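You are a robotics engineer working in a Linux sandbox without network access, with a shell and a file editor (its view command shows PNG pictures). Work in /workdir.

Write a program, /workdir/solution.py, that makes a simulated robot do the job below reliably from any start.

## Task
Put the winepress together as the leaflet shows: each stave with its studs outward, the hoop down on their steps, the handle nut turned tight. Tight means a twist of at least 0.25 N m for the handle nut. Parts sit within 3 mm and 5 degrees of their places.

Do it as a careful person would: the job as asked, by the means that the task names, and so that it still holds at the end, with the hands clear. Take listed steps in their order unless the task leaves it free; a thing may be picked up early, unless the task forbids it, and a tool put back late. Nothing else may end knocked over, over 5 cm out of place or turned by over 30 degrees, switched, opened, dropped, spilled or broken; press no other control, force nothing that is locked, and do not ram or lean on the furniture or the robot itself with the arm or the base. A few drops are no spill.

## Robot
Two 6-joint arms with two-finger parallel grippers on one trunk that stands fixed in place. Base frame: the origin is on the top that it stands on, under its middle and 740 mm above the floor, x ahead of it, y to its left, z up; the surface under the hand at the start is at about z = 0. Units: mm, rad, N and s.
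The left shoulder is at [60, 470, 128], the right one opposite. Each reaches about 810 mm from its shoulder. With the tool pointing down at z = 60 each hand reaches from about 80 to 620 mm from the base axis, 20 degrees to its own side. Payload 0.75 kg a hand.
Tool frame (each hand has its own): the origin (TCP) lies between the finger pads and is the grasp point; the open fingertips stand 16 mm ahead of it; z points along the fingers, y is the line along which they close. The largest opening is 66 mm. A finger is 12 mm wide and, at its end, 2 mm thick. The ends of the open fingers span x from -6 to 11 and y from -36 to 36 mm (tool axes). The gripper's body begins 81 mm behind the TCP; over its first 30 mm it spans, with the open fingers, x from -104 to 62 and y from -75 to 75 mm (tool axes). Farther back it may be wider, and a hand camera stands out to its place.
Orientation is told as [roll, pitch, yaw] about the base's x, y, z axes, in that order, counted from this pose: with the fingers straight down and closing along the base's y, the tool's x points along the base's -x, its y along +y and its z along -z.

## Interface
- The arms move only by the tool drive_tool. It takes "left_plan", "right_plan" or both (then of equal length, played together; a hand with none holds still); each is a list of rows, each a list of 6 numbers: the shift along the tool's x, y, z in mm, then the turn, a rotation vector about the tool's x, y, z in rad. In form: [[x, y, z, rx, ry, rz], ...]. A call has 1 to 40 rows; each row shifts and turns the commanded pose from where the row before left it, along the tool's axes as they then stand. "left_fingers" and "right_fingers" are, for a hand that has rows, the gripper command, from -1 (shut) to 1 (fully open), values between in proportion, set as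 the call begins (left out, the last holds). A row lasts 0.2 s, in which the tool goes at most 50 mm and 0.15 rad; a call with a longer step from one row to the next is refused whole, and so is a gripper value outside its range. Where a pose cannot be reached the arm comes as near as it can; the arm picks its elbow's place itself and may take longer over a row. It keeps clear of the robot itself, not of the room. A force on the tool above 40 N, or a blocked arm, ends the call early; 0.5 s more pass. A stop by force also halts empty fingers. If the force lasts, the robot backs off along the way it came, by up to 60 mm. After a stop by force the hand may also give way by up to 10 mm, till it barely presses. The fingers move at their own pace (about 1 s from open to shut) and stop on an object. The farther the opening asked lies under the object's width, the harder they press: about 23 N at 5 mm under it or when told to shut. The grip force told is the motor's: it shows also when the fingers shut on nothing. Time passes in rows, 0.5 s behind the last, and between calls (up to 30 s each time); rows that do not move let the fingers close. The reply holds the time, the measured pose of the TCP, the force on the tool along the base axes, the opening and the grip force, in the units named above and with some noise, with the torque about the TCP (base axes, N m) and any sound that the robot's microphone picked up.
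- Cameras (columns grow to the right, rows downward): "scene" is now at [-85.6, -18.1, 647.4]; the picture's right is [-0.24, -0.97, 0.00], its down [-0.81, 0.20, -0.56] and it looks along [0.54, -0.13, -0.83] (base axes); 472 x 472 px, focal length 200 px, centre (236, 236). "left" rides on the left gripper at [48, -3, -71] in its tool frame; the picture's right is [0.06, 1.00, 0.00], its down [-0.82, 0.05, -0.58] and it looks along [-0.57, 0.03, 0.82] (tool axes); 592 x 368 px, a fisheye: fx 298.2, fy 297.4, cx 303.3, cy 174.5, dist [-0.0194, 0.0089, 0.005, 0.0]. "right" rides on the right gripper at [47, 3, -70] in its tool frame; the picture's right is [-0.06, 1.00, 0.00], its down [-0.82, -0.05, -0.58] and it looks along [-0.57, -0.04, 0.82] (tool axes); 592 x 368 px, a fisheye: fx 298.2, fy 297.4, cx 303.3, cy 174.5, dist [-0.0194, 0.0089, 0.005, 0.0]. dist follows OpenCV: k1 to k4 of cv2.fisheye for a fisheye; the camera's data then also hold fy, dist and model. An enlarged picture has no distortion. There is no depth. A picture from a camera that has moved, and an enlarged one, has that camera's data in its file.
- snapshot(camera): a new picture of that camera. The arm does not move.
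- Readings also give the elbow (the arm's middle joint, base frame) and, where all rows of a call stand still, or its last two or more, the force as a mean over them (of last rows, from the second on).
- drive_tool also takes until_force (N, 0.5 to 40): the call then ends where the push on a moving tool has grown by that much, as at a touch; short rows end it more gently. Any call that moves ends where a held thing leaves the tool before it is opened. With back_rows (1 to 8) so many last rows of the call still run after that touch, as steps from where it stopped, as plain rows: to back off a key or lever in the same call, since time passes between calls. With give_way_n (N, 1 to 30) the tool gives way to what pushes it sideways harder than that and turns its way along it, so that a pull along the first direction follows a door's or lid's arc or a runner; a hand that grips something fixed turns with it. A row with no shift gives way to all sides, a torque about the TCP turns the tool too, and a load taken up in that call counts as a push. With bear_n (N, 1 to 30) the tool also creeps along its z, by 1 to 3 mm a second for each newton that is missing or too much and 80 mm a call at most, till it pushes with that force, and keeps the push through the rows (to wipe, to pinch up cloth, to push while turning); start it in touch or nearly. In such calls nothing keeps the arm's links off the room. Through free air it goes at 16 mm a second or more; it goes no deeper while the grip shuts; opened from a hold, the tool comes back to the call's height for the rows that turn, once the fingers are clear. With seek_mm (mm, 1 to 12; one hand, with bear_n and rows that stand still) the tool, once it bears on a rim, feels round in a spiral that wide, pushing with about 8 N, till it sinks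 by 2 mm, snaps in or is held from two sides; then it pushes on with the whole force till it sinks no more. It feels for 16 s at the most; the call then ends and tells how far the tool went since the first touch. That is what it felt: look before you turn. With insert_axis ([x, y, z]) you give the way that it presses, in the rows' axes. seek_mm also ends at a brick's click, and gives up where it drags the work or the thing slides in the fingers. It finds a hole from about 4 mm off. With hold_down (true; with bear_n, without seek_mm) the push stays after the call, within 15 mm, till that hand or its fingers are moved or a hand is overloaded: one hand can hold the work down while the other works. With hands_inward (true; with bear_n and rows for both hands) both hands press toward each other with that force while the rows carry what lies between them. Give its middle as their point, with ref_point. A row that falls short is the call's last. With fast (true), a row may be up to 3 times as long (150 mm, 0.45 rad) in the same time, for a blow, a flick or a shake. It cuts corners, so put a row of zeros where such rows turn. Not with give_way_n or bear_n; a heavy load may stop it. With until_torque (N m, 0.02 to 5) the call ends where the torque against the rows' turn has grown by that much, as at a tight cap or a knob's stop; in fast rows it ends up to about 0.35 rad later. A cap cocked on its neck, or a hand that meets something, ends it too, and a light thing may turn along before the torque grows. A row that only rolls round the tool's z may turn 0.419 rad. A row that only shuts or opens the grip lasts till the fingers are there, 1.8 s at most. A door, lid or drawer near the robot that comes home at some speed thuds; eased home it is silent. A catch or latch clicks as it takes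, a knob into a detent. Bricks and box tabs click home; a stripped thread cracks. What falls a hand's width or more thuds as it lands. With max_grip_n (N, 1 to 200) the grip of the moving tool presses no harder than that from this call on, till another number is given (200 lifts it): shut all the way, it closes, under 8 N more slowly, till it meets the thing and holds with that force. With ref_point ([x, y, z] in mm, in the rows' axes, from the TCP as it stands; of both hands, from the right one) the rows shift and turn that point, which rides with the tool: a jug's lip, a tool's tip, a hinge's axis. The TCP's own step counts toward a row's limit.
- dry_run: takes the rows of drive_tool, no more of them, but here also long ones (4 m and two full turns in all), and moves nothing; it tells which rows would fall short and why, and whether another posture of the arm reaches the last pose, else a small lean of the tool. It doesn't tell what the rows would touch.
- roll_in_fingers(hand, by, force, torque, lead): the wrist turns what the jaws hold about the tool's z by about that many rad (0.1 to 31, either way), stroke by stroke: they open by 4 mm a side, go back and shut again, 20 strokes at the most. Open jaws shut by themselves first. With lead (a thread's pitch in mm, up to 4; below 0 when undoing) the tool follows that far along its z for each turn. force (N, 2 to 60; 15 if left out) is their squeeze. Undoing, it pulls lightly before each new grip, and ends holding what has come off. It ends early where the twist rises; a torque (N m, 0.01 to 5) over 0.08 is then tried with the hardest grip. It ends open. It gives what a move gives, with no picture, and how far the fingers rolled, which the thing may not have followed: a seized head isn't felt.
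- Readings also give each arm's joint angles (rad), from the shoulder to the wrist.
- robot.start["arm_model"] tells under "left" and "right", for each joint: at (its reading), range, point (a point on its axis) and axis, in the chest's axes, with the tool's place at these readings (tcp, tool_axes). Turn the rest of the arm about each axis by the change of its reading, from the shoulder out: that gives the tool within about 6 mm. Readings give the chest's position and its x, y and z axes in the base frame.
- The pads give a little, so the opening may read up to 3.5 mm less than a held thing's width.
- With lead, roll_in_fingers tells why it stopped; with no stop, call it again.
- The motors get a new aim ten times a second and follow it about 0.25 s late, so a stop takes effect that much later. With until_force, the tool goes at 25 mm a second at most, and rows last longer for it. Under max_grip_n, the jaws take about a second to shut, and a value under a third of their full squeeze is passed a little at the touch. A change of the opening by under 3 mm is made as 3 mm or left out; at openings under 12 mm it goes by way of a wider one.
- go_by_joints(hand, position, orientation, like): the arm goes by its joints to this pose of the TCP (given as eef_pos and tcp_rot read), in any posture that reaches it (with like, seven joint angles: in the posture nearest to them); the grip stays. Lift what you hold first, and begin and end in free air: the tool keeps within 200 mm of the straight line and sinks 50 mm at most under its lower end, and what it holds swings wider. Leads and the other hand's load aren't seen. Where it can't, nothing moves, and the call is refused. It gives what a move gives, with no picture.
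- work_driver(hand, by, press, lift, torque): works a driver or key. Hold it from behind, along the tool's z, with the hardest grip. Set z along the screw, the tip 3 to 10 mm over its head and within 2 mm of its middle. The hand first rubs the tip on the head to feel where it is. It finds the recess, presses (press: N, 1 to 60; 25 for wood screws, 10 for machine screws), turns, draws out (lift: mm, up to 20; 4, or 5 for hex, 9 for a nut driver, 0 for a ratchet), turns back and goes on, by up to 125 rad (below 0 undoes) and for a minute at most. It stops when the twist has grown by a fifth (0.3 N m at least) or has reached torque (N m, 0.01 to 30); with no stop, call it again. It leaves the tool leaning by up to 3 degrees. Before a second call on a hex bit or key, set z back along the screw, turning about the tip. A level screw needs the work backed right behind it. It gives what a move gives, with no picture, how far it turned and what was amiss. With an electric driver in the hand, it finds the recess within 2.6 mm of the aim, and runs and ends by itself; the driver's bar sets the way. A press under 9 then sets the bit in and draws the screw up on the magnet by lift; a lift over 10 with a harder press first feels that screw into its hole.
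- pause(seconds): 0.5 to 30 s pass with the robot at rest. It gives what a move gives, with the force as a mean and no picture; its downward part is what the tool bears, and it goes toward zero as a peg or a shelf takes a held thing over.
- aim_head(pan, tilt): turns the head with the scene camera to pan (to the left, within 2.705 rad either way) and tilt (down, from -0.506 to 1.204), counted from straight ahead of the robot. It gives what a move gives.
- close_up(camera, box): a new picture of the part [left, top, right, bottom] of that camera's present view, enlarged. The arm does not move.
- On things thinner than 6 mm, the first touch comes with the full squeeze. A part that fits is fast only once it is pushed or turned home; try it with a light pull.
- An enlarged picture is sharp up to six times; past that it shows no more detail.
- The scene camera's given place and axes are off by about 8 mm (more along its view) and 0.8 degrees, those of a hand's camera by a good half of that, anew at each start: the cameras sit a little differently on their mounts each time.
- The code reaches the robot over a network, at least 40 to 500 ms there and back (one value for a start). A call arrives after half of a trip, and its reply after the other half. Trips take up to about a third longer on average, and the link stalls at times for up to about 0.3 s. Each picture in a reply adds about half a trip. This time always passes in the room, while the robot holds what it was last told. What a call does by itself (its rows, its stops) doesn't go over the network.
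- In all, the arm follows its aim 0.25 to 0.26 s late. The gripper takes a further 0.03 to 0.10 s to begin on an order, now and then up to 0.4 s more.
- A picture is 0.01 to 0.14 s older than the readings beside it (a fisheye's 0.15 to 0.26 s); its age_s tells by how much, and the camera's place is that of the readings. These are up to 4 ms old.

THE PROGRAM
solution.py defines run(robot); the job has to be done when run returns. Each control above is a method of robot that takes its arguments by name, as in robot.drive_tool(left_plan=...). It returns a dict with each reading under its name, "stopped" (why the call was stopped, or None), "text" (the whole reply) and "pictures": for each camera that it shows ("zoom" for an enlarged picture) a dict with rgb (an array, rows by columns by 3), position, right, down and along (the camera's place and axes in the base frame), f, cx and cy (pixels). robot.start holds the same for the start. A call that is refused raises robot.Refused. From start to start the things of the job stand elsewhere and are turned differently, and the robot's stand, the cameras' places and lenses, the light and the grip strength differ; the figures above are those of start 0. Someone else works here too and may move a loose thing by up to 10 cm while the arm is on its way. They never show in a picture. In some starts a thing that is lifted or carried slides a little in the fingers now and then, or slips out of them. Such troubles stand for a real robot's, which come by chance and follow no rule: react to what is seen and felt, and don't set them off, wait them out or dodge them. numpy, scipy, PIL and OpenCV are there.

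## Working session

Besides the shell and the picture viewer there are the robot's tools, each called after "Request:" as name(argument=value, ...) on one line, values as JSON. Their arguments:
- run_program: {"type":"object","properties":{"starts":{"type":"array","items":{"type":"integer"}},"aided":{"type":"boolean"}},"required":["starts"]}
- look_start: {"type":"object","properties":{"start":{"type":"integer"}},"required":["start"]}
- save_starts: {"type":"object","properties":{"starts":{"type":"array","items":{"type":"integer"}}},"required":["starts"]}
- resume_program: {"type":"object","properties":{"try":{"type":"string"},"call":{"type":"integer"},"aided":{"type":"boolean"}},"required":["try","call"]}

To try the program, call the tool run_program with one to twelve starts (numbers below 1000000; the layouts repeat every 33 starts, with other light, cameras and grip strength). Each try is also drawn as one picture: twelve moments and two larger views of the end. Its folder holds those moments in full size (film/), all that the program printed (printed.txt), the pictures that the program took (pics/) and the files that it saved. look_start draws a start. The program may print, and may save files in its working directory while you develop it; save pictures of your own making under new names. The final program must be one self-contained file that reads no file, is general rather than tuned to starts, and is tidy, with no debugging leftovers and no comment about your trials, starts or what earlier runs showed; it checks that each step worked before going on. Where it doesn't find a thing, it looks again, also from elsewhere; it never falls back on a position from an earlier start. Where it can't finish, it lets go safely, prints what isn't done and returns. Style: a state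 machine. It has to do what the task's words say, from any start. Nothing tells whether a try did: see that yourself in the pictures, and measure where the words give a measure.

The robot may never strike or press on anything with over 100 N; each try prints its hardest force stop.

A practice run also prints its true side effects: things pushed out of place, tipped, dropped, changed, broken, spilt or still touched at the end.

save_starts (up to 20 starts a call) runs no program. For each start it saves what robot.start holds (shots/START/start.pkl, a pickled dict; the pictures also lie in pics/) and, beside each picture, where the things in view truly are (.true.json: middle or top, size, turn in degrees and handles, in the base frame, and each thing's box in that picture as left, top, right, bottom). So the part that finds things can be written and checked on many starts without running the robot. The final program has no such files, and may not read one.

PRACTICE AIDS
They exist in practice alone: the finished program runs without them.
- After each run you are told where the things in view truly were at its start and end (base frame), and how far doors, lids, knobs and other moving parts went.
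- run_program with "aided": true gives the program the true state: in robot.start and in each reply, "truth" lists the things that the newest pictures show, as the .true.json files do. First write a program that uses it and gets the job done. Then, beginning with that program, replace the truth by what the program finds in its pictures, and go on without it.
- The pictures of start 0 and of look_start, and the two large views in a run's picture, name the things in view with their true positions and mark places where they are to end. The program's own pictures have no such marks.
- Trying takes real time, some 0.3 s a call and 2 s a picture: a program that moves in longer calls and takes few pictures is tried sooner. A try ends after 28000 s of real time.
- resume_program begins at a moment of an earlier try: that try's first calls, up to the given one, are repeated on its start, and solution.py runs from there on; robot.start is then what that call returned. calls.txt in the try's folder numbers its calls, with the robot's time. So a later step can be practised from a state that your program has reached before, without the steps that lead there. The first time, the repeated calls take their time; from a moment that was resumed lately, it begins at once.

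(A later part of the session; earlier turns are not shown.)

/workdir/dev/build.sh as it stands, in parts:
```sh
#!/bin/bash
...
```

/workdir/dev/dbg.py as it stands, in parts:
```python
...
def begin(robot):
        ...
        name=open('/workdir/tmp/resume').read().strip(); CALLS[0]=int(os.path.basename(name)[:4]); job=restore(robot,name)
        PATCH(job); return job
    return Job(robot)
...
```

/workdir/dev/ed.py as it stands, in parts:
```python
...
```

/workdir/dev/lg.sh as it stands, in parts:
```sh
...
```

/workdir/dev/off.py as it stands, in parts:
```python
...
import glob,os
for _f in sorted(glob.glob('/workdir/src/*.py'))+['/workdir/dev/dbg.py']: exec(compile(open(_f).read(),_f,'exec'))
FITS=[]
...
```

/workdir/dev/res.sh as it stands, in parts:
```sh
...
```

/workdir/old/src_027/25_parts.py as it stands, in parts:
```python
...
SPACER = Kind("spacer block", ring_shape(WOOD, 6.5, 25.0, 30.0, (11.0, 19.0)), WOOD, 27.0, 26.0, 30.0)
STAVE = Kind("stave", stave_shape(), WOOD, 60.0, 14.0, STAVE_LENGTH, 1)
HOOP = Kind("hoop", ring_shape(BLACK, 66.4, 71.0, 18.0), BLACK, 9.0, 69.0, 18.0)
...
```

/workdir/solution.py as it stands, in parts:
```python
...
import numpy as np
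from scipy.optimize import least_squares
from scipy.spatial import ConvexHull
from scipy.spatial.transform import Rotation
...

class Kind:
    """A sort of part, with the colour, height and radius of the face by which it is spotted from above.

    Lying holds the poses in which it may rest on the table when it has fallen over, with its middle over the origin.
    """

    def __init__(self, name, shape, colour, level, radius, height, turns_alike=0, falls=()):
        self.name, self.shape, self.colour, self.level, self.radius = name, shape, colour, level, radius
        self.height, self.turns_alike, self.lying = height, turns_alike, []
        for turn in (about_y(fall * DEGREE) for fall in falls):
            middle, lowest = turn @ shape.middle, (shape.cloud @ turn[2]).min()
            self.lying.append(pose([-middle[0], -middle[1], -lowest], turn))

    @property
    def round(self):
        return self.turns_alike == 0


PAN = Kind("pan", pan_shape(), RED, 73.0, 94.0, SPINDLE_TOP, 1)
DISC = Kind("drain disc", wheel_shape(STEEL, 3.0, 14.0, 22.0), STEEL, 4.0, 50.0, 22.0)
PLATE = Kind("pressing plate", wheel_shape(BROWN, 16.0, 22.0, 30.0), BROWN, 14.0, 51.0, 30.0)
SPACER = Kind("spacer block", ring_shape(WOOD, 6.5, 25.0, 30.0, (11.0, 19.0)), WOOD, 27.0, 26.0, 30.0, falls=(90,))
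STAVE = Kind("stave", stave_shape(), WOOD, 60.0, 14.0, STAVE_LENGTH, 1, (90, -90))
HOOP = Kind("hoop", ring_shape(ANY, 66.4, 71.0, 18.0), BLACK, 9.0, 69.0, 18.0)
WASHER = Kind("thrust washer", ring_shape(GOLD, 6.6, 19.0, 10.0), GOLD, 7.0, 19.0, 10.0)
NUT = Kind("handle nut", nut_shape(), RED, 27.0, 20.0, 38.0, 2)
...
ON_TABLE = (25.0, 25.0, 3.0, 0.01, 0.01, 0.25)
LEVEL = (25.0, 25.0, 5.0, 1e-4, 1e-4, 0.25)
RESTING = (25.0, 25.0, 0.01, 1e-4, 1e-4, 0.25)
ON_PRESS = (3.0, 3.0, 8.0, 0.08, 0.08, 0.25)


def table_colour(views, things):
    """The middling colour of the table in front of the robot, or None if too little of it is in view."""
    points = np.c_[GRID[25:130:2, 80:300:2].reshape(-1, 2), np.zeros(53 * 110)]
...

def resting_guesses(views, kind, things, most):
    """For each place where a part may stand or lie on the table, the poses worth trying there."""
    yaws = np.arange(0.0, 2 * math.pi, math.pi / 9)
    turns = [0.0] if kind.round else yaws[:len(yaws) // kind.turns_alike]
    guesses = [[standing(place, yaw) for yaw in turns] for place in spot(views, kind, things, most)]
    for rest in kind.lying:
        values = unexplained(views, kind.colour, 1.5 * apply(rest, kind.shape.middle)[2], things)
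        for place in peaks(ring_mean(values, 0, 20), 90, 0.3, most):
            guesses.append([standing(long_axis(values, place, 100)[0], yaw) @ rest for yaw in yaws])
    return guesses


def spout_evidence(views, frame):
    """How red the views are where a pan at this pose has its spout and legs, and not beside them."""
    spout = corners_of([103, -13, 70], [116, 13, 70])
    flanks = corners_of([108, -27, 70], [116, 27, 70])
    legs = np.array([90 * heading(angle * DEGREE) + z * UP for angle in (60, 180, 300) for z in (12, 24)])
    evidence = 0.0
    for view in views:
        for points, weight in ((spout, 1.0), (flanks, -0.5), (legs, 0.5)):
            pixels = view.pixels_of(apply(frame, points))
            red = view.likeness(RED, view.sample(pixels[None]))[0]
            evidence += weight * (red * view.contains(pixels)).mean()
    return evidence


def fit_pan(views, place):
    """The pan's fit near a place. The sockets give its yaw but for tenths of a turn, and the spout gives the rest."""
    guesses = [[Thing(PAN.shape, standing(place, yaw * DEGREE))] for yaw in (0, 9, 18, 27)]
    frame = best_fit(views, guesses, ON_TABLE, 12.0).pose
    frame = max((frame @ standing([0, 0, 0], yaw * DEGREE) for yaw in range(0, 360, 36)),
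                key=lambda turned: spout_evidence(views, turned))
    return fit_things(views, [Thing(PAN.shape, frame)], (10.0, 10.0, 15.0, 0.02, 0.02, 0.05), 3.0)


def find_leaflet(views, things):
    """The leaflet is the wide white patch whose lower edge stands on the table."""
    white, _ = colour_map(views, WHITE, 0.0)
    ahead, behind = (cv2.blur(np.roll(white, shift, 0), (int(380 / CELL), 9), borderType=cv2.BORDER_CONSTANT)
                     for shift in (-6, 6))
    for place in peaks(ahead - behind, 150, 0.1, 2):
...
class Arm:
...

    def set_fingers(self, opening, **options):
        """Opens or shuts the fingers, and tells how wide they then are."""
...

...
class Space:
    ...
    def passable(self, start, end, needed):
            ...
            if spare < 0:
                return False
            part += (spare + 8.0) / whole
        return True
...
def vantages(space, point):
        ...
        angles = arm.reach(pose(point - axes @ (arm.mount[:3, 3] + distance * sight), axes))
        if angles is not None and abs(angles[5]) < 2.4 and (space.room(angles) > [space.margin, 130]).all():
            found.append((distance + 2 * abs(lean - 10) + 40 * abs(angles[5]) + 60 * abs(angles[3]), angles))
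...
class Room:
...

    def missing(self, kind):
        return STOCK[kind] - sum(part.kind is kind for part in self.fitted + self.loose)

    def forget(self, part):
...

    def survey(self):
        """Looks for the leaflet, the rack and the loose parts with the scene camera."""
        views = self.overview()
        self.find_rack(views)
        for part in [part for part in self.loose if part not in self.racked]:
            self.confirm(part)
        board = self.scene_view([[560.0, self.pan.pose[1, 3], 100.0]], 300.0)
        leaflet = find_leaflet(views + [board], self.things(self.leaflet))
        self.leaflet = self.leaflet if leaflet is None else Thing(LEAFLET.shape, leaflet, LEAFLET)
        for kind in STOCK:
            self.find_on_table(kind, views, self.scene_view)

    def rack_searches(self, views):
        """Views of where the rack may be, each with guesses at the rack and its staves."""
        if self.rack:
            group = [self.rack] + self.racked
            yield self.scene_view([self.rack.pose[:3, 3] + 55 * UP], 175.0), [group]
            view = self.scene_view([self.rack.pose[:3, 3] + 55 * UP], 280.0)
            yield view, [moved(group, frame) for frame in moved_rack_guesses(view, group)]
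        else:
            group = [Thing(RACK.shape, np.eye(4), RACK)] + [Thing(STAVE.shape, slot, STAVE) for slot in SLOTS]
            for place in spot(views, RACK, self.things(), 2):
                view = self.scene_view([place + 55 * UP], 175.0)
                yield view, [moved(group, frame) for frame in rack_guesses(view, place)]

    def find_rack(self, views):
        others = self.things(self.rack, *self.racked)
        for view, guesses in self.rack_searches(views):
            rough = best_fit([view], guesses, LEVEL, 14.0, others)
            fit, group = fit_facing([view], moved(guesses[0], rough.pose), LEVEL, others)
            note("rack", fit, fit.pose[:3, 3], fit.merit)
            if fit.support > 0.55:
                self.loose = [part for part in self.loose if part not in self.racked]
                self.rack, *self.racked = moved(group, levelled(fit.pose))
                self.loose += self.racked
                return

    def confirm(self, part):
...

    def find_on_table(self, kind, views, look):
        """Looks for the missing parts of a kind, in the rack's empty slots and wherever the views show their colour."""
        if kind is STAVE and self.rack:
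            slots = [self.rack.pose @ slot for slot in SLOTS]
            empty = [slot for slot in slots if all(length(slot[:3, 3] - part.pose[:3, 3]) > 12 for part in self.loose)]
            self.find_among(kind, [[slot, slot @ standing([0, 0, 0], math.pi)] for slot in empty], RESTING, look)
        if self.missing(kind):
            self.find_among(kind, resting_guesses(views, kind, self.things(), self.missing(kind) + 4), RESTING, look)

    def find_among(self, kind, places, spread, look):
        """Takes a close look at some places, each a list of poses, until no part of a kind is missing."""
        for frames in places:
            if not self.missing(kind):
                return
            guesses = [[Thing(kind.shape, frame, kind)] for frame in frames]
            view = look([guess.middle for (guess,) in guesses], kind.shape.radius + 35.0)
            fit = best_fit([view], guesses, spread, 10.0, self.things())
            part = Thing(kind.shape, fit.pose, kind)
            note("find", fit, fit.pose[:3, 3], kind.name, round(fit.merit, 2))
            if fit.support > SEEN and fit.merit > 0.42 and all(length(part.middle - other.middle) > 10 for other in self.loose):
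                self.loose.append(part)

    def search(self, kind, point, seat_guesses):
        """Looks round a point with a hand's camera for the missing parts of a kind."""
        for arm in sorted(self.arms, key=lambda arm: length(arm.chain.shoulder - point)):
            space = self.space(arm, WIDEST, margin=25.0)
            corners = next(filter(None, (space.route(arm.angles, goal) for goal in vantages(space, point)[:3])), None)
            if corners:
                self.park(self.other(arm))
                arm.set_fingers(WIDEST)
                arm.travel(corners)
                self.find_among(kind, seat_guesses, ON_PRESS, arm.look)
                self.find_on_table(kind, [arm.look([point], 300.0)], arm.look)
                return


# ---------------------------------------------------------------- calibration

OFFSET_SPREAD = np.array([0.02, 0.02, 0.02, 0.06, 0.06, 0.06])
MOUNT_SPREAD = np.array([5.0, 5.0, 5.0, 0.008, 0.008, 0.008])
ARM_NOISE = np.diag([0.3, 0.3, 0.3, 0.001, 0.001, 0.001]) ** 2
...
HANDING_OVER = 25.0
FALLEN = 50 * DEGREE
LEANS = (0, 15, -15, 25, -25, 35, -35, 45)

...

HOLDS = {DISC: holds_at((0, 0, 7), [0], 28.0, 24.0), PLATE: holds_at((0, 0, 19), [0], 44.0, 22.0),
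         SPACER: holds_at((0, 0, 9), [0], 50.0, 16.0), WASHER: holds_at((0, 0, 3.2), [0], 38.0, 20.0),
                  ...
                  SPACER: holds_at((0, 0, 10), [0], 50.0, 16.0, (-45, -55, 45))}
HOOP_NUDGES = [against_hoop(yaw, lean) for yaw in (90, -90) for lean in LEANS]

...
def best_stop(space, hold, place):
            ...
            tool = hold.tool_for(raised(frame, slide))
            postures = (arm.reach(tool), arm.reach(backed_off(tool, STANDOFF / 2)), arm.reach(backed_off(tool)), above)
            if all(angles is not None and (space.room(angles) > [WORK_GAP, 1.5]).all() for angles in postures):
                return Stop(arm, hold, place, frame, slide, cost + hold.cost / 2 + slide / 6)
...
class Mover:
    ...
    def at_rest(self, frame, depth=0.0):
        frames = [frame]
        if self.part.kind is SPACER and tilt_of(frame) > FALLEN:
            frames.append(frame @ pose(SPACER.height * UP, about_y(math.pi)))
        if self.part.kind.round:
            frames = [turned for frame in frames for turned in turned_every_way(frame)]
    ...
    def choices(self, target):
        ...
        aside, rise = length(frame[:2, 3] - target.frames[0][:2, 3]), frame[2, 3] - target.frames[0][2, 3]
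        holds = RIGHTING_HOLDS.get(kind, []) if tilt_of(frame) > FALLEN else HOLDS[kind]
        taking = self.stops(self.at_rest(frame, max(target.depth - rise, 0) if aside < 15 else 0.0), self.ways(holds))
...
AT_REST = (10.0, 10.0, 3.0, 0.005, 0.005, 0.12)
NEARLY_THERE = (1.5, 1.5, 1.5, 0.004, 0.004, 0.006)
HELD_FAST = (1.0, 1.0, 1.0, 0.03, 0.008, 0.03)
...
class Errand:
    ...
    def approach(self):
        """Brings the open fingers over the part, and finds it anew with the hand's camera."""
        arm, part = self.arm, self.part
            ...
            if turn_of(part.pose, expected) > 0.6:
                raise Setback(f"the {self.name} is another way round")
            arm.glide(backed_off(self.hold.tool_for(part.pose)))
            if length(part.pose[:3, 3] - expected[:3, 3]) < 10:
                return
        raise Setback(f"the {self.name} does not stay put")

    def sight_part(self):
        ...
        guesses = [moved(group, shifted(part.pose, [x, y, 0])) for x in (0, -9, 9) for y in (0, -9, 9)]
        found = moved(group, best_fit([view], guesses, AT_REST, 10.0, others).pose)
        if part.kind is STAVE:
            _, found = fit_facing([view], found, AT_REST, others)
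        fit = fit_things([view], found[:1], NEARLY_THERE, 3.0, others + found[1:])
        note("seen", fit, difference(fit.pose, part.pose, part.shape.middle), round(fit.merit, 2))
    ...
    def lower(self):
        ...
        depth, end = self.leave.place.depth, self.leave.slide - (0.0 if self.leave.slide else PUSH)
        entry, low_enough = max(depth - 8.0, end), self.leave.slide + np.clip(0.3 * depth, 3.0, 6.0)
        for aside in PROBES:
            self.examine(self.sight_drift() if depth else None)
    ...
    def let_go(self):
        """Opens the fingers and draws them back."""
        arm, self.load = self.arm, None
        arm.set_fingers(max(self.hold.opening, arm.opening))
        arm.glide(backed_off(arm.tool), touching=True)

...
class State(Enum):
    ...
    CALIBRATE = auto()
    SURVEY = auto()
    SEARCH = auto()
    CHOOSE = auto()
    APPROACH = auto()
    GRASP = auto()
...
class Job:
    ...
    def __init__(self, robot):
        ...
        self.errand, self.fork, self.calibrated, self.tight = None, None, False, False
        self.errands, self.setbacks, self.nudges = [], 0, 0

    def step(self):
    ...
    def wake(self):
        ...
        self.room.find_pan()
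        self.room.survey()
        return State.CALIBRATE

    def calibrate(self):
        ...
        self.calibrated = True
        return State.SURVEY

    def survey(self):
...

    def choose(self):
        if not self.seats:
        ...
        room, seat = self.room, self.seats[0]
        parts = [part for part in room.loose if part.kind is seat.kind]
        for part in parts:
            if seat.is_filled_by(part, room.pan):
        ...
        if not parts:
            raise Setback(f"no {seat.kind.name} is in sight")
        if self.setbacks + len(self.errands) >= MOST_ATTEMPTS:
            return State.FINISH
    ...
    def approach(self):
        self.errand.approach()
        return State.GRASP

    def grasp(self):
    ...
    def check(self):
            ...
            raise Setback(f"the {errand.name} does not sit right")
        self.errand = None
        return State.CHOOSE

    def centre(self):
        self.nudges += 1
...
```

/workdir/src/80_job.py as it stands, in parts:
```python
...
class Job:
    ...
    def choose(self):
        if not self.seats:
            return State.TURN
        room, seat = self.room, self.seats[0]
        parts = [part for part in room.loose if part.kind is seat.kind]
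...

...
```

```bash
cd /workdir; cp -r src tmp/src_033; cat > tmp/e.py <<'EOF'
exec(open('/workdir/dev/ed.py').read())
sub('00','from scipy.optimize import least_squares\n','from scipy.ndimage import uniform_filter\nfrom scipy.optimize import least_squares\n')
between('25','class Kind:','PAN = Kind(','''class Kind:
    """A sort of part, with the colour, height and radius of the face by which it is spotted from above."""

    def __init__(self, name, shape, colour, level, radius, height, turns_alike=0, reversible=False):
        self.name, self.shape, self.colour, self.level, self.radius = name, shape, colour, level, radius
        self.height, self.turns_alike, self.reversible = height, turns_alike, reversible

    @property
    def round(self):
        return self.turns_alike == 0

    def half_turned(self, frame, axis):
        """A pose of the part after half a turn about one of its own axes."""
        return nudged(frame, np.r_[0.0, 0.0, 0.0, math.pi * frame[:3, axis]], apply(frame, self.height / 2 * UP))


''')
sub('25','30.0, falls=(90,))','30.0, reversible=True)')
sub('25','STAVE_LENGTH, 1, (90, -90))','STAVE_LENGTH, 1)')
sub('25','BLACK, 9.0, 69.0, 18.0)','BLACK, 9.0, 69.0, 18.0, reversible=True)')
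sub('25','GOLD, 7.0, 19.0, 10.0)','GOLD, 7.0, 19.0, 10.0, reversible=True)')

sub('35','LEVEL = (25.0, 25.0, 5.0,','LEVEL = (25.0, 25.0, 2.0,')
sub('35','ON_PRESS = (3.0, 3.0, 8.0, 0.08, 0.08, 0.25)\n','ON_PRESS = (3.0, 3.0, 8.0, 0.08, 0.08, 0.25)\nANYHOW = (15.0, 15.0, 15.0, 0.3, 0.3, 0.3)\nVOXEL = 6.0\nTUMBLES = Rotation.random(2500, 0).as_matrix()\n')
between('35','def resting_guesses','def spout_evidence','''def resting_guesses(views, kind, things, most):
    """For each place where a part may stand on the table, the poses worth trying there."""
    if kind.round:
        near = [standing([x, y, 0]) for x in (0, -16, 16) for y in (0, -16, 16)]
    else:
        near = [standing([0, 0, 0], yaw * DEGREE) for yaw in range(0, 360 // kind.turns_alike, 20)]
    return [[shifted(frame, place) for frame in near] for place in spot(views, kind, things, most)]


def colour_evidence(views, colour, cells, things):
    """At each point of a block, how many views show a colour that no known thing accounts for, less those that don't."""
    points, total = cells.reshape(-1, 3), np.zeros(cells.shape[:-1])
    alike = [thing for thing in things if thing.kind not in (None, RACK) and thing.kind.colour == colour]
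    for view in views:
        eye, pixels = view.camera[:3, 3], view.pixels_of(points)
        like = view.likeness(colour, view.sample(pixels.reshape(len(cells), -1, 2))).ravel()
        beyond = eye + (points - eye) * eye[2] / np.maximum(eye[2] - points[:, 2:], 20.0)
        shown = view.contains(pixels) & ~view.hidden(points, things + view.robot_parts, 2.0)
        total += (shown * (like - 1 + like * ~view.hidden(beyond, alike, 2.0))).reshape(total.shape)
    return total


def tumbled_guesses(views, kind, point, things):
    """For each place near a point where views from several sides show a part's colour, the poses that best fill it."""
    shape, across = kind.shape, np.arange(-150.0, 151.0, VOXEL)
    cells = np.stack(np.meshgrid(point[0] + across, point[1] + across, np.arange(2.0, point[2] + 110.0, VOXEL), indexing="ij"), -1)
    border = int(shape.radius / VOXEL) + 4
    evidence = np.pad(colour_evidence(views, kind.colour, cells, things), border, constant_values=-1.0)
    shown = np.maximum(evidence, 0)
    middles = np.argsort((uniform_filter(shown, 11) - uniform_filter(shown, 3)).ravel())[:900]
    probes = np.random.default_rng(0).uniform(shape.cloud.min(0) - 14, shape.cloud.max(0) + 14, (20000, 3))
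    outside = shape.distance(probes)
    core, rind = probes[outside < -1.5][:50] - shape.middle, probes[(outside > 9) & (outside < 14)][:40] - shape.middle

    def mean_of(values, points):
        steps = np.rint(points / VOXEL).astype(int) @ (np.array(values.strides) // values.itemsize)
        return values.take(middles[:, None] + steps, mode="clip").mean(1)

    scores = np.array([mean_of(evidence, core @ turn.T) - 0.5 * mean_of(shown, rind @ turn.T) for turn in TUMBLES])
    centres = cells[0, 0, 0] + VOXEL * (np.transpose(np.unravel_index(middles, evidence.shape)) - border)
    places = []
    while len(places) < 3 and scores.max() > 0.15:
        near = np.linalg.norm(centres - centres[scores.max(0).argmax()], axis=1) < 30.0
        best = scores[:, near].argmax(1)
        places.append([pose(centres[near][best[index]] - TUMBLES[index] @ shape.middle, TUMBLES[index])
                       for index in np.argsort(-scores[:, near].max(1))[:24]])
        note("tumbled", None, None, round(scores.max(), 2), centres[scores.max(0).argmax()])
        scores[:, near] = 0
    return places


''')

between('55','    def survey(self):','    def rack_searches','''    def survey(self):
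        """Looks for the leaflet, the rack and the known loose parts with the scene camera."""
        views = self.overview()
        self.find_rack(views)
        for part in [part for part in self.loose if part not in self.racked]:
            self.confirm(part)
        board = self.scene_view([[560.0, self.pan.pose[1, 3], 100.0]], 300.0)
        leaflet = find_leaflet(views + [board], self.things(self.leaflet))
        self.leaflet = self.leaflet if leaflet is None else Thing(LEAFLET.shape, leaflet, LEAFLET)

''')
sub('55','''175.0), [group]
''','''175.0), \\
                [moved(group, self.rack.pose @ pose([x, y, 0])) for x in (0, -10, 10) for y in (0, -10, 10)]
''')
between('55','    def find_on_table(',None,'''    def find_on_table(self, kind, views, look):
        """Takes a close look wherever the views show a kind's colour, until none of that kind is missing."""
        if self.missing(kind):
            for frames in resting_guesses(views, kind, self.things(), self.missing(kind) + 4):
                self.find_at(kind, frames, RESTING, look)

    def find_at(self, kind, frames, spread, look):
        if self.missing(kind):
            view = look([apply(frame, kind.shape.middle) for frame in frames], kind.shape.radius + 25.0)
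            self.admit(kind, self.fit_among([view], kind, frames, spread))

    def fit_among(self, views, kind, frames, spread, reach=10.0):
        return best_fit(views, [[Thing(kind.shape, frame, kind)] for frame in frames], spread, reach, self.things())

    def admit(self, kind, fit):
        """Counts a part as found if its fit is good."""
        frame = kind.half_turned(fit.pose, 0) if kind.reversible and fit.pose[2, 2] < 0 else fit.pose
        part = Thing(kind.shape, frame, kind)
        note("find", fit, part.middle, kind.name, round(fit.merit, 2), round(tilt_of(frame) / DEGREE))
        if fit.support > SEEN and fit.merit > 0.42 and all(length(part.middle - other.middle) > 10 for other in self.loose):
            self.loose.append(part)

    def find_tumbled(self, kind, views, point, likely):
        """Looks in views from several sides for parts of a kind that rest anyhow, first in some likely poses."""
        for frames in itertools.chain(likely, tumbled_guesses(views, kind, point, self.things())):
            if self.missing(kind):
                frame = self.fit_among(views, kind, frames, ANYHOW).pose
                frames = [shifted(turned, along * frame[:3, 2]) for along in (0, -8, 8)
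                          for turned in [frame] + [kind.half_turned(frame, axis) for axis in range(3)]]
                self.admit(kind, self.fit_among(views, kind, frames, ANYHOW, 4.0))

    def empty_slots(self):
        slots = [self.rack.pose @ slot for slot in SLOTS] if self.rack else []
        return [slot for slot in slots if all(length(slot[:3, 3] - part.pose[:3, 3]) > 12 for part in self.loose)]

    def tour(self, arm, point):
        """Takes a hand's camera to vantages of a point that lie far apart, and waits at each."""
        space, eyes = self.space(arm, WIDEST, margin=25.0), []
        left = [(angles, (arm.chain.forward(angles) @ arm.mount)[:3, 3]) for angles in vantages(space, point)]
        for _ in range(min(len(left), 6)):
            goal, eye = left.pop(int(np.argmax([min((length(eye - other) for other in eyes), default=0) for _, eye in left])))
            corners = space.route(arm.angles, goal)
            if corners and arm.is_allowed(corners):
                self.park(self.other(arm))
                arm.travel(corners)
                eyes.append(eye)
                yield arm

    def search(self, kind, point, likely=()):
        """Looks round a point with the hands' cameras, from three sides, for the missing parts of a kind."""
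        arms, views = sorted(self.arms, key=lambda arm: length(arm.chain.shoulder - point)), []
        for arm in itertools.islice(itertools.chain(*(self.tour(arm, point) for arm in arms)), 3):
            if arm.opening < WIDEST - 3:
                arm.set_fingers(WIDEST)
            views.append(arm.look([point], 150.0))
        if views:
            slots = [[slot] for slot in self.empty_slots() if kind is STAVE and length(slot[:2, 3] - point[:2]) < 40]
            self.find_tumbled(kind, views, point, [*likely, *slots])
            self.find_on_table(kind, views, lambda *_: views[0])
''')

sub('50','[space.margin, 130]','[space.margin, 150]')
sub('60','FALLEN = 50 * DEGREE\n','ASKEW = 10 * DEGREE\n')
between('60','HOLDS = {DISC','HOOP_NUDGES','''def holds_on_hub():
    """Holds on the nut from the side, under its handle, with the fingertips a little past its axis."""
    return [Hold(math.copysign(5.0, lean) * heading(yaw * DEGREE) + 2.0 * UP, yaw, lean, 30.5, 20.0)
            for yaw in (90, -90) for lean in (65, -65, 75, -75)]


HOLDS = {DISC: holds_at((0, 0, 7), [0], 28.0, 24.0), PLATE: holds_at((0, 0, 19), [0], 44.0, 22.0),
         SPACER: holds_at((0, 0, 9), [0], 50.0, 16.0), WASHER: holds_at((0, 0, 3.2), [0], 38.0, 20.0),
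         HOOP: holds_at((68.7, 0, 8), [90, -90], 4.6, 12.0), STAVE: holds_at((-2.5, 0, 93.2), [90, -90], 7.0, 14.0),
         NUT: holds_at((0, 0, 26), [0, 180], 14.0, 20.0) + holds_on_hub()}
STEEP_LEANS = (45, -45, 55, -55, -65)
RIGHTING_HOLDS = {STAVE: holds_at((0, 0, 66), [0, 180], 28.0, 20.0, STEEP_LEANS)
                  + holds_at((0, 0, 66), [90, -90], 12.0, 16.0, STEEP_LEANS),
                  SPACER: holds_at((0, 0, 10), [0], 50.0, 16.0, STEEP_LEANS)}
''')
sub('60','''        if self.part.kind is SPACER and tilt_of(frame) > FALLEN:
            frames.append(frame @ pose(SPACER.height * UP, about_y(math.pi)))
''','''        if self.part.kind.reversible and tilt_of(frame) > ASKEW:
            frames.append(self.part.kind.half_turned(frame, 0))
''')
sub('60','holds = RIGHTING_HOLDS.get(kind, []) if tilt_of(frame) > FALLEN else HOLDS[kind]','holds = HOLDS[kind] + (RIGHTING_HOLDS.get(kind, []) if tilt_of(frame) > ASKEW else [])')
sub('60','''            postures = (arm.reach(tool), arm.reach(backed_off(tool, STANDOFF / 2)), arm.reach(backed_off(tool)), above)
''','''            postures = [arm.reach(backed_off(tool, back)) for back in (0.0, STANDOFF / 2, STANDOFF)] + [above]
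            postures += [arm.reach(backed_off(hold.tool_for(screwed(frame, place.turn))))] if place.turn else []
''')

sub('45','''    def set_fingers(''','''    def relax(self):
        """Stops pressing on whatever the hand touches."""
        self.ways = np.zeros(6)
        self.follow([self.angles] * 2, touching=True)

    def set_fingers(''')

sub('65','''        """Brings the open fingers over the part, and finds it anew with the hand's camera."""''','''        """Brings the open fingers over the part, finds it anew, and tells whether the hold still suits it."""''')
sub('65','''                raise Setback(f"the {self.name} is another way round")
''','''                return False
''')
sub('65','''expected[:3, 3]) < 10:
                return
''','''expected[:3, 3]) < 10:
                return True
''')
sub('65','''        found = moved(group, best_fit([view], guesses, AT_REST, 10.0, others).pose)
        if part.kind is STAVE:
            _, found = fit_facing([view], found, AT_REST, others)
''','''        spread = AT_REST if tilt_of(part.pose) < 0.01 else TILTED
        found = moved(group, best_fit([view], guesses, spread, 10.0, others).pose)
        if part.kind is STAVE:
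            _, found = fit_facing([view], found, spread, others)
''')
sub('65','NEARLY_THERE = ','TILTED = (6.0, 6.0, 3.0, 0.04, 0.04, 0.08)\nNEARLY_THERE = ')
sub('65','''        entry, low_enough = max(depth - 8.0, end), self.leave.slide + np.clip(0.3 * depth, 3.0, 6.0)
''','''        entry, low_enough = max(depth - 8.0, end), self.leave.slide + (np.clip(0.3 * depth, 3.0, 6.0) if depth else 12.0)
''')
sub('65','''        arm, self.load = self.arm, None
''','''        arm, self.load = self.arm, None
        arm.relax()
''')

sub('80','''    SURVEY = auto()
''','''    SURVEY = auto()
    TRACE = auto()
    SPOT = auto()
''')
sub('80','''        self.errands, self.setbacks, self.nudges = [], 0, 0
''','''        self.errands, self.setbacks, self.nudges, self.last_place = [], 0, 0, None
''')
sub('80','''        self.room.survey()
        return State.CALIBRATE
''','''        return State.SURVEY
''')
between('80','    def survey(self):','    def choose(self):','''    def survey(self):
        self.room.survey()
        return State.SPOT if self.last_place is None else State.TRACE

    def trace(self):
        """Looks from close by for a part that went astray, at its seat and where it was last."""
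        room, seat, point, self.last_place = self.room, self.seats[0], self.last_place, None
        at_press = length(point[:2] - room.pan.pose[:2, 3]) < 120.0
        if room.missing(seat.kind):
            room.search(seat.kind, np.r_[point[:2], 100.0 if at_press else 40.0], [seat.guesses(room.pan)] * at_press)
        for arm in room.arms:
            room.park(arm)
        return State.SPOT

    def spot(self):
        room, views = self.room, self.room.overview()
        for kind in STOCK:
            room.find_on_table(kind, views, room.scene_view)
        if not self.calibrated:
            return State.CALIBRATE
        return State.SEARCH if self.seats and not room.at_hand(self.seats[0].kind) else State.CHOOSE

    def search(self):
        """Looks with the hands' cameras on the press, behind it and the rack, and then all over the table."""
        room, seat = self.room, self.seats[0]
        tall = [thing.middle for thing in (room.rack, room.pan) if thing]
        behind = [point + 140.0 * unit(point - room.head.eye[:3, 3]) for point in tall]
        spread_out = [(x, y) for y in (480, 240, 0, -240, -480) for x in (190, 450)]
        room.search(seat.kind, room.pan.middle, [seat.guesses(room.pan)])
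        for point in behind + spread_out:
            if not room.at_hand(seat.kind):
                room.search(seat.kind, np.r_[point[:2], 40.0])
        if not room.at_hand(seat.kind):
            raise Setback(f"no {seat.kind.name} is in sight")
        return State.CHOOSE

''')
sub('80','''        parts = [part for part in room.loose if part.kind is seat.kind]
''','''        parts = room.at_hand(seat.kind)
''')
sub('80','''            raise Setback(f"no {seat.kind.name} is in sight")
        if self.setbacks + len(self.errands) >= MOST''','''            return State.RECOVER
        if self.setbacks + len(self.errands) >= MOST''')
sub('80','''        self.errand.approach()
        return State.GRASP
''','''        return State.GRASP if self.errand.approach() else State.CHOOSE
''')
sub('80','''            self.errand = None
            self.room.forget(errand.part)
            errand.let_go()
''','''            self.errand, self.last_place = None, (errand.held if errand.load else errand.part).middle
            if errand.part not in self.room.racked:
                self.room.forget(errand.part)
            errand.let_go()
''')
sub('55','''    def missing(self, kind):
        return STOCK[kind] - sum(part.kind is kind for part in self.fitted + self.loose)
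''','''    def at_hand(self, kind):
        return [part for part in self.loose if part.kind is kind]

    def missing(self, kind):
        return STOCK[kind] - sum(part.kind is kind for part in self.fitted + self.loose)
''')
EOF
python tmp/e.py && dev/build.sh 99 dev/dbg.py && python -c "
import time; t=time.time(); exec(open('/workdir/solution.py').read()); print(time.time()-t)"
```

```text
2518 solution.py
0.6089487075805664
```

```bash
cd /workdir; cat > tmp/e.py <<'EOF'
exec(open('/workdir/dev/ed.py').read())
sub('65','tilt_of(part.pose) < 0.01','tilt_of(part.pose) < 0.04')
sub('80','''        if not self.seats:
            return State.TURN
        room, seat = self.room, self.seats[0]
''','''        self.errand = None
        if not self.seats:
            return State.TURN
        room, seat = self.room, self.seats[0]
''')
sub('80','''does not sit right")
        self.errand = None
''','''does not sit right")
''')
sub('/workdir/dev/dbg.py',"        PATCH(job); return job","        job.__dict__.setdefault('last_place',None); PATCH(job); return job")
EOF
python tmp/e.py; dev/res.sh 033_start83 750 RECOVER
```

```text
2518 solution.py
```

Request:
resume_program(try="033_start83", call=750)

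```text
start 83: the program ran to its end; ended at 1293 s after 104 calls; force stops 0; side effects: none; picture: runs/036_start83/film.png
truly, at the start (base frame, mm): press pan middle [347.0, -138.0, 100.0], turned -90.0 degrees; stave middle [334.0, 275.0, 62.0], turned -78.0 degrees; stave middle [344.0, 228.0, 62.0], turned -78.0 degrees; stave middle [354.0, 181.0, 62.0], turned -78.0 degrees; stave middle [364.0, 134.0, 62.0], turned -78.0 degrees; stave middle [373.0, 87.0, 62.0], turned -78.0 degrees; stave middle [285.0, 265.0, 62.0], turned -78.0 degrees; stave middle [295.0, 218.0, 62.0], turned -78.0 degrees; stave middle [305.0, 171.0, 62.0], turned -78.0 degrees; stave middle [315.0, 124.0, 62.0], turned -78.0 degrees; stave middle [324.0, 77.0, 62.0], turned -78.0 degrees; hoop middle [338.0, -374.0, 9.0], turned -95.0 degrees; drain disc middle [97.0, -230.0, 11.0], turned 147.0 degrees; pressing plate middle [532.0, -579.0, 15.0], turned -93.0 degrees; spacer block middle [298.0, -557.0, 15.0], turned -43.0 degrees; spacer block middle [468.0, -378.0, 15.0], turned 156.0 degrees
truly, at the end (base frame, mm): press pan middle [347.0, -138.0, 100.0], turned -90.0 degrees; stave middle [414.0, -157.0, 118.0], turned 72.0 degrees; stave middle [391.0, -189.0, 118.0], turned 36.0 degrees; stave middle [353.0, -75.0, 118.0], turned -180.0 degrees; stave middle [316.0, -87.0, 118.0], turned -144.0 degrees; stave middle [294.0, -118.0, 118.0], turned -108.0 degrees; stave middle [414.0, -119.0, 118.0], turned 108.0 degrees; stave middle [354.0, -201.0, 118.0], turned 0.0 degrees; stave middle [317.0, -189.0, 118.0], turned -36.0 degrees; stave middle [294.0, -158.0, 118.0], turned -72.0 degrees; stave middle [390.0, -87.0, 118.0], turned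 144.0 degrees; hoop middle [354.0, -138.0, 161.0], turned -73.0 degrees; drain disc middle [353.0, -138.0, 73.0], turned 112.0 degrees; pressing plate middle [353.0, -138.0, 99.0], turned -33.0 degrees; spacer block middle [354.0, -138.0, 159.0], turned 26.0 degrees; spacer block middle [353.0, -137.0, 129.0], turned -168.0 degrees
choose: no arm can take the handle nut to its place
choose: no arm can take the handle nut to its place
choose: no arm can take the handle nut to its place
choose: no arm can take the handle nut to its place
choose: no arm can take the handle nut to its place
choose: no arm can take the handle nut to its place
choose: no arm can take the handle nut to its place
choose: no arm can take the handle nut to its place
choose: no arm can take the handle nut to its place
choose: no arm can take the handle nut to its place
choose: no arm can take the handle nut to its place
choose: no arm can take the handle nut to its place
Not done: 1 x handle nut not fitted, the handle nut not tight
seats left 1 calls 854
```

```bash
cd /workdir; cat runs/036*/printed.txt | head; dev/lg.sh 036 . 3000 150 | grep -v -E "stroke|twist" | head -60
```

```text
choose: no arm can take the handle nut to its place
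choose: no arm can take the handle nut to its place
choose: no arm can take the handle nut to its place
choose: no arm can take the handle nut to its place
choose: no arm can take the handle nut to its place
choose: no arm can take the handle nut to its place
choose: no arm can take the handle nut to its place
choose: no arm can take the handle nut to its place
choose: no arm can take the handle nut to its place
choose: no arm can take the handle nut to its place
759 facing [60.4 60.4]
759 rack 0.63/196 [323.1 178.1 1.8] 0.6038751885728929
773 tumbled 2.48 [ 137.1 -147.5 14. ]
773 tumbled 1.34 [ 245.1 -135.5 62. ]
773 tumbled 1.33 [ 107.1 -153.5 26. ]
773 find 0.69/388 [ 134.5 -145.4 12.8] handle nut 0.59 110
777 CHOOSE 1270s cpu 0.4 SETBACK
780 facing [58.9 58.9]
780 rack 0.61/196 [323.1 178.1 1.7] 0.5893134549983496
784 CHOOSE 1270s cpu 0.3 SETBACK
787 facing [58. 58.]
787 rack 0.60/196 [323.1 178.1 1.7] 0.5803004040301425
791 CHOOSE 1270s cpu 0.4 SETBACK
794 facing [58.9 58.9]
794 rack 0.61/196 [323.1 178.1 1.7] 0.5894564789475747
798 CHOOSE 1270s cpu 0.4 SETBACK
801 facing [58.9 58.9]
801 rack 0.61/196 [323.1 178.1 1.7] 0.5893605276218896
805 CHOOSE 1270s cpu 0.4 SETBACK
808 facing [57.1 57.1]
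808 rack 0.59/196 [323.1 178.1 1.8] 0.571092385690189
812 CHOOSE 1270s cpu 0.3 SETBACK
815 facing [57.6 57.6]
815 rack 0.60/196 [323.1 178.1 1.8] 0.5755633998264387
819 CHOOSE 1270s cpu 0.4 SETBACK
822 facing [58. 58.]
822 rack 0.60/196 [323.1 178.1 1.7] 0.5802430611790963
826 CHOOSE 1270s cpu 0.4 SETBACK
829 facing [58. 58.]
829 rack 0.60/196 [323.1 178.1 1.7] 0.5802019629084948
833 CHOOSE 1270s cpu 0.3 SETBACK
836 facing [56.6 56.6]
836 rack 0.59/196 [323.1 178.1 1.7] 0.5664186078367881
840 CHOOSE 1270s cpu 0.5 SETBACK
843 facing [58. 58.]
843 rack 0.60/196 [323.1 178.1 1.7] 0.5802658512754347
847 CHOOSE 1270s cpu 0.4 SETBACK
850 facing [59. 59.]
850 rack 0.61/196 [323.1 178.1 1.8] 0.5896672531239038
854 CHOOSE 1270s cpu 0.4 SETBACK
```

```bash
cd /workdir; python dev/mont.py tmp/m.png 3 0.66 runs/036_start83/n0773_find*.jpg; cat > tmp/t.py <<'EOF'
exec(open('/workdir/dev/off.py').read())
job=ck('036_start83',777,'CHOOSE'); room=job.room
part=room.at_hand(NUT)[0]; print(part.pose.round(2), part.bottom)
m=Mover(room,part); target=job.seats[0].place(room.pan)
H=HOLDS[NUT][-8:]
for arm in room.arms:
  for h in H:
    space=room.space(arm,h.opening,without=[part])
    t=h.tool_for(part.pose); q=arm.chain.solve(t)
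    lv=best_stop(space,h,target); tk=best_stop(space,h,m.at_rest(part.pose))
    print(arm.name,H.index(h),'dir',t[:3,2].round(1),'q',None if q is None else q.round(1),None if q is None else (arm.can_hold(q),space.room(q)),tk and round(tk.cost),'leave',lv and round(lv.cost))
EOF
python tmp/t.py
```

```text
[[  -1.     0.    -0.   135. ]
 [   0.     0.3   -0.9 -127.4]
 [   0.    -0.9   -0.3   19.4]
 [   0.     0.     0.     1. ]] -0.3493392822356114
left 0 dir [ 0.   0.7 -0.7] q None None None leave 21
left 1 dir [0.  0.1 1. ] q None None None leave None
left 2 dir [ 0.   0.6 -0.8] q None None None leave None
left 3 dir [-0.  -0.1  1. ] q None None None leave 31
left 4 dir [0.  0.1 1. ] q None None None leave 21
left 5 dir [ 0.   0.7 -0.7] q None None None leave None
left 6 dir [-0.  -0.1  1. ] q None None None leave None
left 7 dir [ 0.   0.6 -0.8] q None None None leave 31
right 0 dir [ 0.   0.7 -0.7] q [ 1.2 -0.   2.7  2.4  0.4  0.5] (np.False_, array([20.7,  3.5])) None leave 21
right 1 dir [0.  0.1 1. ] q [1.3 1.4 1.6 3.  3.  0.1] (np.False_, array([  45. , -230.4])) None leave 20
right 2 dir [ 0.   0.6 -0.8] q [ 1.2 -0.   2.6  1.4  0.2  1.5] (np.False_, array([20.6,  9.5])) None leave 28
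right 3 dir [-0.  -0.1  1. ] q [ 1.4  1.5  1.5 -3.   3.   0.3] (np.False_, array([  45. , -233.6])) None leave 27
right 4 dir [0.  0.1 1. ] q [ 1.3  1.4  1.6  3.   3.  -3.1] (np.False_, array([  45., -229.])) None leave 21
right 5 dir [ 0.   0.7 -0.7] q [ 1.2 -0.   2.6  2.4  0.3 -2.6] (np.False_, array([23.1,  8.9])) None leave 20
right 6 dir [-0.  -0.1  1. ] q [ 1.4  1.5  1.5 -3.   3.  -2.8] (np.False_, array([  45. , -233.6])) None leave 28
right 7 dir [ 0.   0.6 -0.8] q [ 1.3 -0.   2.5  1.3  0.2 -1.5] (np.False_, array([20. ,  9.5])) None leave 27
```

View /workdir/tmp/m.png

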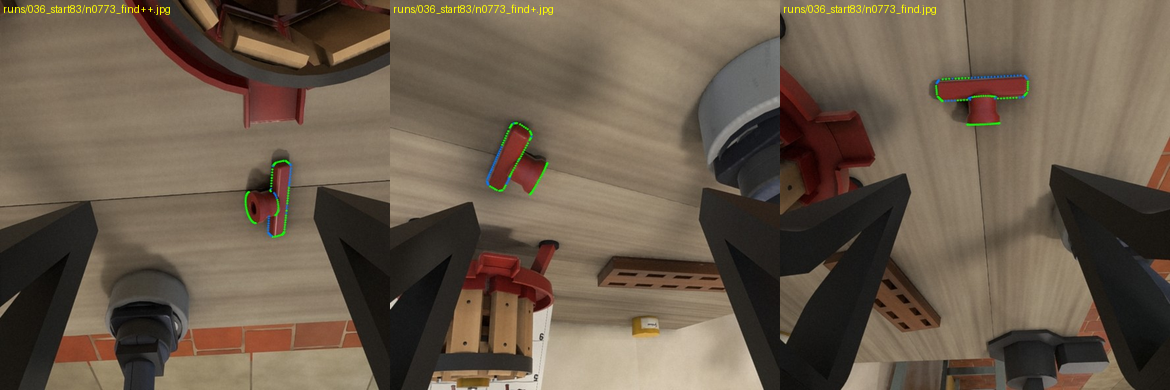

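```bash
cd /workdir; cat > tmp/e.py <<'EOF'
exec(open('/workdir/dev/ed.py').read())
between('60','def holds_on_hub','HOOP_NUDGES','''def holds_on_hub(leans):
    """Holds on the nut from the side, under its handle, with the fingertips a little past its axis."""
    return [Hold(math.copysign(5.0, lean) * heading(yaw * DEGREE) + 2.0 * UP, yaw, lean, 30.5, 20.0)
            for yaw in (90, -90) for lean in leans]


HOLDS = {DISC: holds_at((0, 0, 7), [0], 28.0, 24.0), PLATE: holds_at((0, 0, 19), [0], 44.0, 22.0),
         SPACER: holds_at((0, 0, 9), [0], 50.0, 16.0), WASHER: holds_at((0, 0, 3.2), [0], 38.0, 20.0),
         HOOP: holds_at((68.7, 0, 8), [90, -90], 4.6, 12.0), STAVE: holds_at((-2.5, 0, 93.2), [90, -90], 7.0, 14.0),
         NUT: holds_at((0, 0, 26), [0, 180], 14.0, 20.0) + holds_on_hub((65, -65, 75, -75))}
STEEP_LEANS = (45, -45, 55, -55, -65, 90, -90)
RIGHTING_HOLDS = {STAVE: holds_at((0, 0, 66), [0, 180], 28.0, 20.0, STEEP_LEANS)
                  + holds_at((0, 0, 66), [90, -90], 12.0, 16.0, STEEP_LEANS),
                  SPACER: holds_at((0, 0, 10), [0], 50.0, 16.0, STEEP_LEANS), NUT: holds_on_hub((90, -90, 110, -110))}
''')
between('60','    def rests(self, arms):',None,'''    def rests(self, arms, attitude=np.eye(3)):
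        """The poses in which to leave the part at free places on the table, roomy and within easy reach of some arms."""
        part, things, spots = self.part.at(pose(matrix=attitude)), self.room.things(self.part), []
        resting = shifted(part.pose, -np.r_[part.middle[:2], part.bottom])
        for x, y in itertools.product(range(75, 480, 35), range(-350, 351, 35)):
            there = part.at(shifted(resting, [x, y, 0]))
            gap = min(there.gap(thing, 90.0) for thing in things)
            far = max(length(arm.chain.shoulder[:2] - [x, y]) for arm in arms)
            if gap > 25:
                spots.append((0.1 * math.hypot(x - 200, y) + (max(far - 500, 0) / 10) ** 2 - gap, [x, y, 0.0]))
        yaws = range(0, 360 if tilt_of(resting) > ASKEW else [1, 360, 180][part.kind.turns_alike], 45)
        return [self.at_rest(standing(spot, yaw * DEGREE) @ resting) for _, spot in sorted(spots)[:6] for yaw in yaws]

    def by_way_of_rest(self, taking, leaving, attitude):
        """The costs and the stops for taking the part to a rest from which it can go on."""
        if not (taking and leaving):
            return []
        found, arms = [], [min(stops.values(), key=lambda stop: stop.cost).arm for stops in (taking, leaving)]
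        for rest in self.rests(arms, attitude):
            resting = self.stops(rest, taking.keys() | leaving.keys())
            onward = [cost for cost, _, _ in self.pairs(resting, leaving)]
            found += self.pairs(taking, resting, min(onward) + HANDING_OVER) if onward else []
        return found

    def choices(self, target):
        """The costs, and the stops at which to take the part and to leave it.

        A part that has fallen over may have to be stood up first, and before that to be turned as it lies.
        """
        kind, frame = self.part.kind, self.part.pose
        aside, rise = length(frame[:2, 3] - target.frames[0][:2, 3]), frame[2, 3] - target.frames[0][2, 3]
        righting = self.ways(RIGHTING_HOLDS.get(kind, []) if tilt_of(frame) > ASKEW else [])
        start = self.at_rest(frame, max(target.depth - rise, 0) if aside < 15 else 0.0)
        taking, leaving = self.stops(start, self.ways(HOLDS[kind]) + righting), self.stops(target, self.ways(HOLDS[kind]))
        found = self.pairs(taking, leaving)
        if all(cost > HANDING_OVER for cost, _, _ in found):
            found += self.by_way_of_rest(taking, leaving, np.eye(3))
        if righting and not found:
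            upright = Place([frame for rest in self.rests(self.room.arms) for frame in rest.frames])
            found = self.by_way_of_rest(taking, {**leaving, **self.stops(upright, righting)}, frame[:3, :3])
        return found

''')
EOF
python tmp/e.py; cat > tmp/t.py <<'EOF'
exec(open('/workdir/dev/off.py').read())
job=ck('036_start83',777,'CHOOSE'); room=job.room
part=room.at_hand(NUT)[0]
t=time.time(); m=Mover(room,part); target=job.seats[0].place(room.pan)
C=sorted(m.choices(target),key=lambda c:c[0]); print(len(C),time.time()-t)
for c,a,b in C[:5]: print(round(c),a.arm.name,a.hold.cost,a.cost,b.cost,b.frame[:3,3],np.degrees(yaw_of(b.frame)))
EOF
python tmp/t.py;  dev/res.sh 036_start83 777 CHOOSE
```

```text
132 6.4360010623931885
125 right 56.25 36.41864167659402 28.132355066392403 [ 109.6 -158.    19.8] -1.2995905727264752
125 right 56.25 36.41864167659402 28.13993703162025 [ 109.6 -263.    19.8] -1.2995905727264752
125 right 56.25 33.253515274762584 30.957722344478945 [  62.  -187.5   19.8] -46.29959057272647
125 right 56.25 33.253515274762584 31.00716218644306 [  62.  -222.5   19.8] -46.29959057272647
125 right 56.25 33.253515274762584 30.835124609244154 [ 122.5 -258.    19.8] 43.70040942727353
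2532 solution.py
```

Request:
resume_program(try="036_start83", call=777)

```text
start 83: the program ran to its end; ended at 1715 s after 194 calls; force stops 1, the hardest at 40 N; side effects: none; picture: runs/037_start83/film.png
truly, at the start (base frame, mm): press pan middle [347.0, -138.0, 100.0], turned -90.0 degrees; stave middle [334.0, 275.0, 62.0], turned -78.0 degrees; stave middle [344.0, 228.0, 62.0], turned -78.0 degrees; stave middle [354.0, 181.0, 62.0], turned -78.0 degrees; stave middle [364.0, 134.0, 62.0], turned -78.0 degrees; stave middle [373.0, 87.0, 62.0], turned -78.0 degrees; stave middle [285.0, 265.0, 62.0], turned -78.0 degrees; stave middle [295.0, 218.0, 62.0], turned -78.0 degrees; stave middle [305.0, 171.0, 62.0], turned -78.0 degrees; stave middle [315.0, 124.0, 62.0], turned -78.0 degrees; stave middle [324.0, 77.0, 62.0], turned -78.0 degrees; hoop middle [338.0, -374.0, 9.0], turned -95.0 degrees; drain disc middle [97.0, -230.0, 11.0], turned 147.0 degrees; pressing plate middle [532.0, -579.0, 15.0], turned -93.0 degrees; spacer block middle [298.0, -557.0, 15.0], turned -43.0 degrees; spacer block middle [468.0, -378.0, 15.0], turned 156.0 degrees
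truly, at the end (base frame, mm): press pan middle [347.0, -138.0, 100.0], turned -90.0 degrees; stave middle [414.0, -157.0, 118.0], turned 72.0 degrees; stave middle [391.0, -189.0, 118.0], turned 36.0 degrees; stave middle [353.0, -75.0, 118.0], turned -180.0 degrees; stave middle [317.0, -87.0, 118.0], turned -144.0 degrees; stave middle [294.0, -118.0, 118.0], turned -108.0 degrees; stave middle [414.0, -119.0, 118.0], turned 108.0 degrees; stave middle [354.0, -201.0, 118.0], turned 0.0 degrees; stave middle [317.0, -189.0, 118.0], turned -36.0 degrees; stave middle [294.0, -158.0, 118.0], turned -72.0 degrees; stave middle [390.0, -87.0, 118.0], turned 144.0 degrees; hoop middle [354.0, -138.0, 161.0], turned -73.0 degrees; drain disc middle [353.0, -138.0, 73.0], turned 112.0 degrees; pressing plate middle [353.0, -138.0, 99.0], turned -33.0 degrees; spacer block middle [354.0, -138.0, 159.0], turned 26.0 degrees; spacer block middle [353.0, -137.0, 129.0], turned -169.0 degrees
grasp: the fingers did not close on the handle nut
The winepress is together and its nut is tight.
seats left 0 calls 971
```

```bash
cd /workdir; dev/lg.sh 037 . 3000 150 | grep -v -E "stroke|twist" | head -50
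```

```text
778 plan handle nut right [ 135. -127. 19.] cost 36/28 slide 0 lean 90 -> [ 109.6 -158. 19.8]
782 seen 0.75/95 [ 0.2 0. -0.9 2.7 -0.8 -0.5] 0.55
787 grasp [-0.7 1. 0.6 0.1 -0.3 0.1] 31.6
790 held 0.82/71 [ 0.3 -0. -0.5 0.5 -0.2 -0.6] [0. 0. 0.] [71]
793 held 0.84/71 [ 0.1 -0. -0.1 0.2 -0.1 -0.2] [0. 0. 0.] [71]
795 hover [-0.5 -5.1 -1.7 -0.1 0.2 -0.1]
796 push [0.6 0.4 0.4 0.2 0. 0.3] -1.5 [0.2 3.1 6.1]
802 check 0.73/104 [ 0.6 1. -0.4 -1.9 0.2 1. ] [ 0.1 0.4 -0. ]
803 plan handle nut right [ 110. -157. 19.] cost 20/28 slide 0 lean 75 
807 seen 0.70/88 [ 0. -0.2 -0.2 0.3 -0.4 -0.9] 0.46
813 TEXT drive_tool stopped in row 1 (right hand): the force on the tool passed its limit at 40 N (the readings are from after the stop); the commande
813 grasp [ 2.3 1.1 4.9 0.3 -0. 0.2] 45.1
813 GRASP 1329s cpu 0.0 SETBACK
822 facing [59. 59.]
822 rack 0.61/196 [323.1 178.1 1.7] 0.5900949022723633
837 tumbled 2.76 [ 110.3 -139.4 14. ]
837 tumbled 1.41 [ 80.3 -145.4 20. ]
837 tumbled 1.24 [ 134.3 -139.4 -4. ]
837 find 0.81/409 [ 109.5 -144.1 12.7] handle nut 0.73 111
842 plan handle nut right [ 109. -162. 20.] cost 20/28 slide 0 lean 75 
846 seen 0.71/87 [ 0.2 -0.3 -1.2 -0.2 -0. -0.6] 0.49
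850 grasp [ 0.1 -0.4 0.9 0. -0.2 -0.2] 31.6
853 held 0.72/72 [-0.3 -0. 0.5 -0.3 1.6 0.6] [0. 0. 0.] [72]
857 held 0.78/128 [ 0. -0.2 0.9 0.4 -3.3 0.3] [0.7 0.5 0.9] [70, 58]
859 hover [-0.1 -0.2 11.2 -0.1 0.2 0.2]
860 push [-0.4 -1.4 -1. -0.1 -0.2 -0.4] -1.5 [1.9 3.3 1.6]
862 pull [ 0. 0.1 0. 0.2 0.1 -0.1] -1.2009497107652578 [ 0.3 -4. -13.1]
869 check 0.81/214 [ 0.4 -0.1 -0.1 0. 0.3 0.1] [-0.1 0.2 0.4]
874 nut 0.85/210 [-0.6 0.2 0.4 -0. -0. -0.7] 10.28006221446663
901 nut 0.88/236 [ 0.1 0.2 -0.3 0.1 0.1 -2.7] 6.9975547708555235
928 nut 0.85/238 [ 0.2 0.2 0.1 0.1 0.1 -0.5] 3.5983651057660992
955 nut 0.80/204 [-0. 0.1 0.3 0.1 0.1 0.2] 0.3552925208542953
958 TEXT drive_tool stopped in row 17 (right hand): the torque grew by the amount asked; the commanded pose is now the measured one right joints allow
969 nut 0.91/187 [-0.1 0.2 -0.5 0.1 -0.2 1.9] -0.4410851571928105
```

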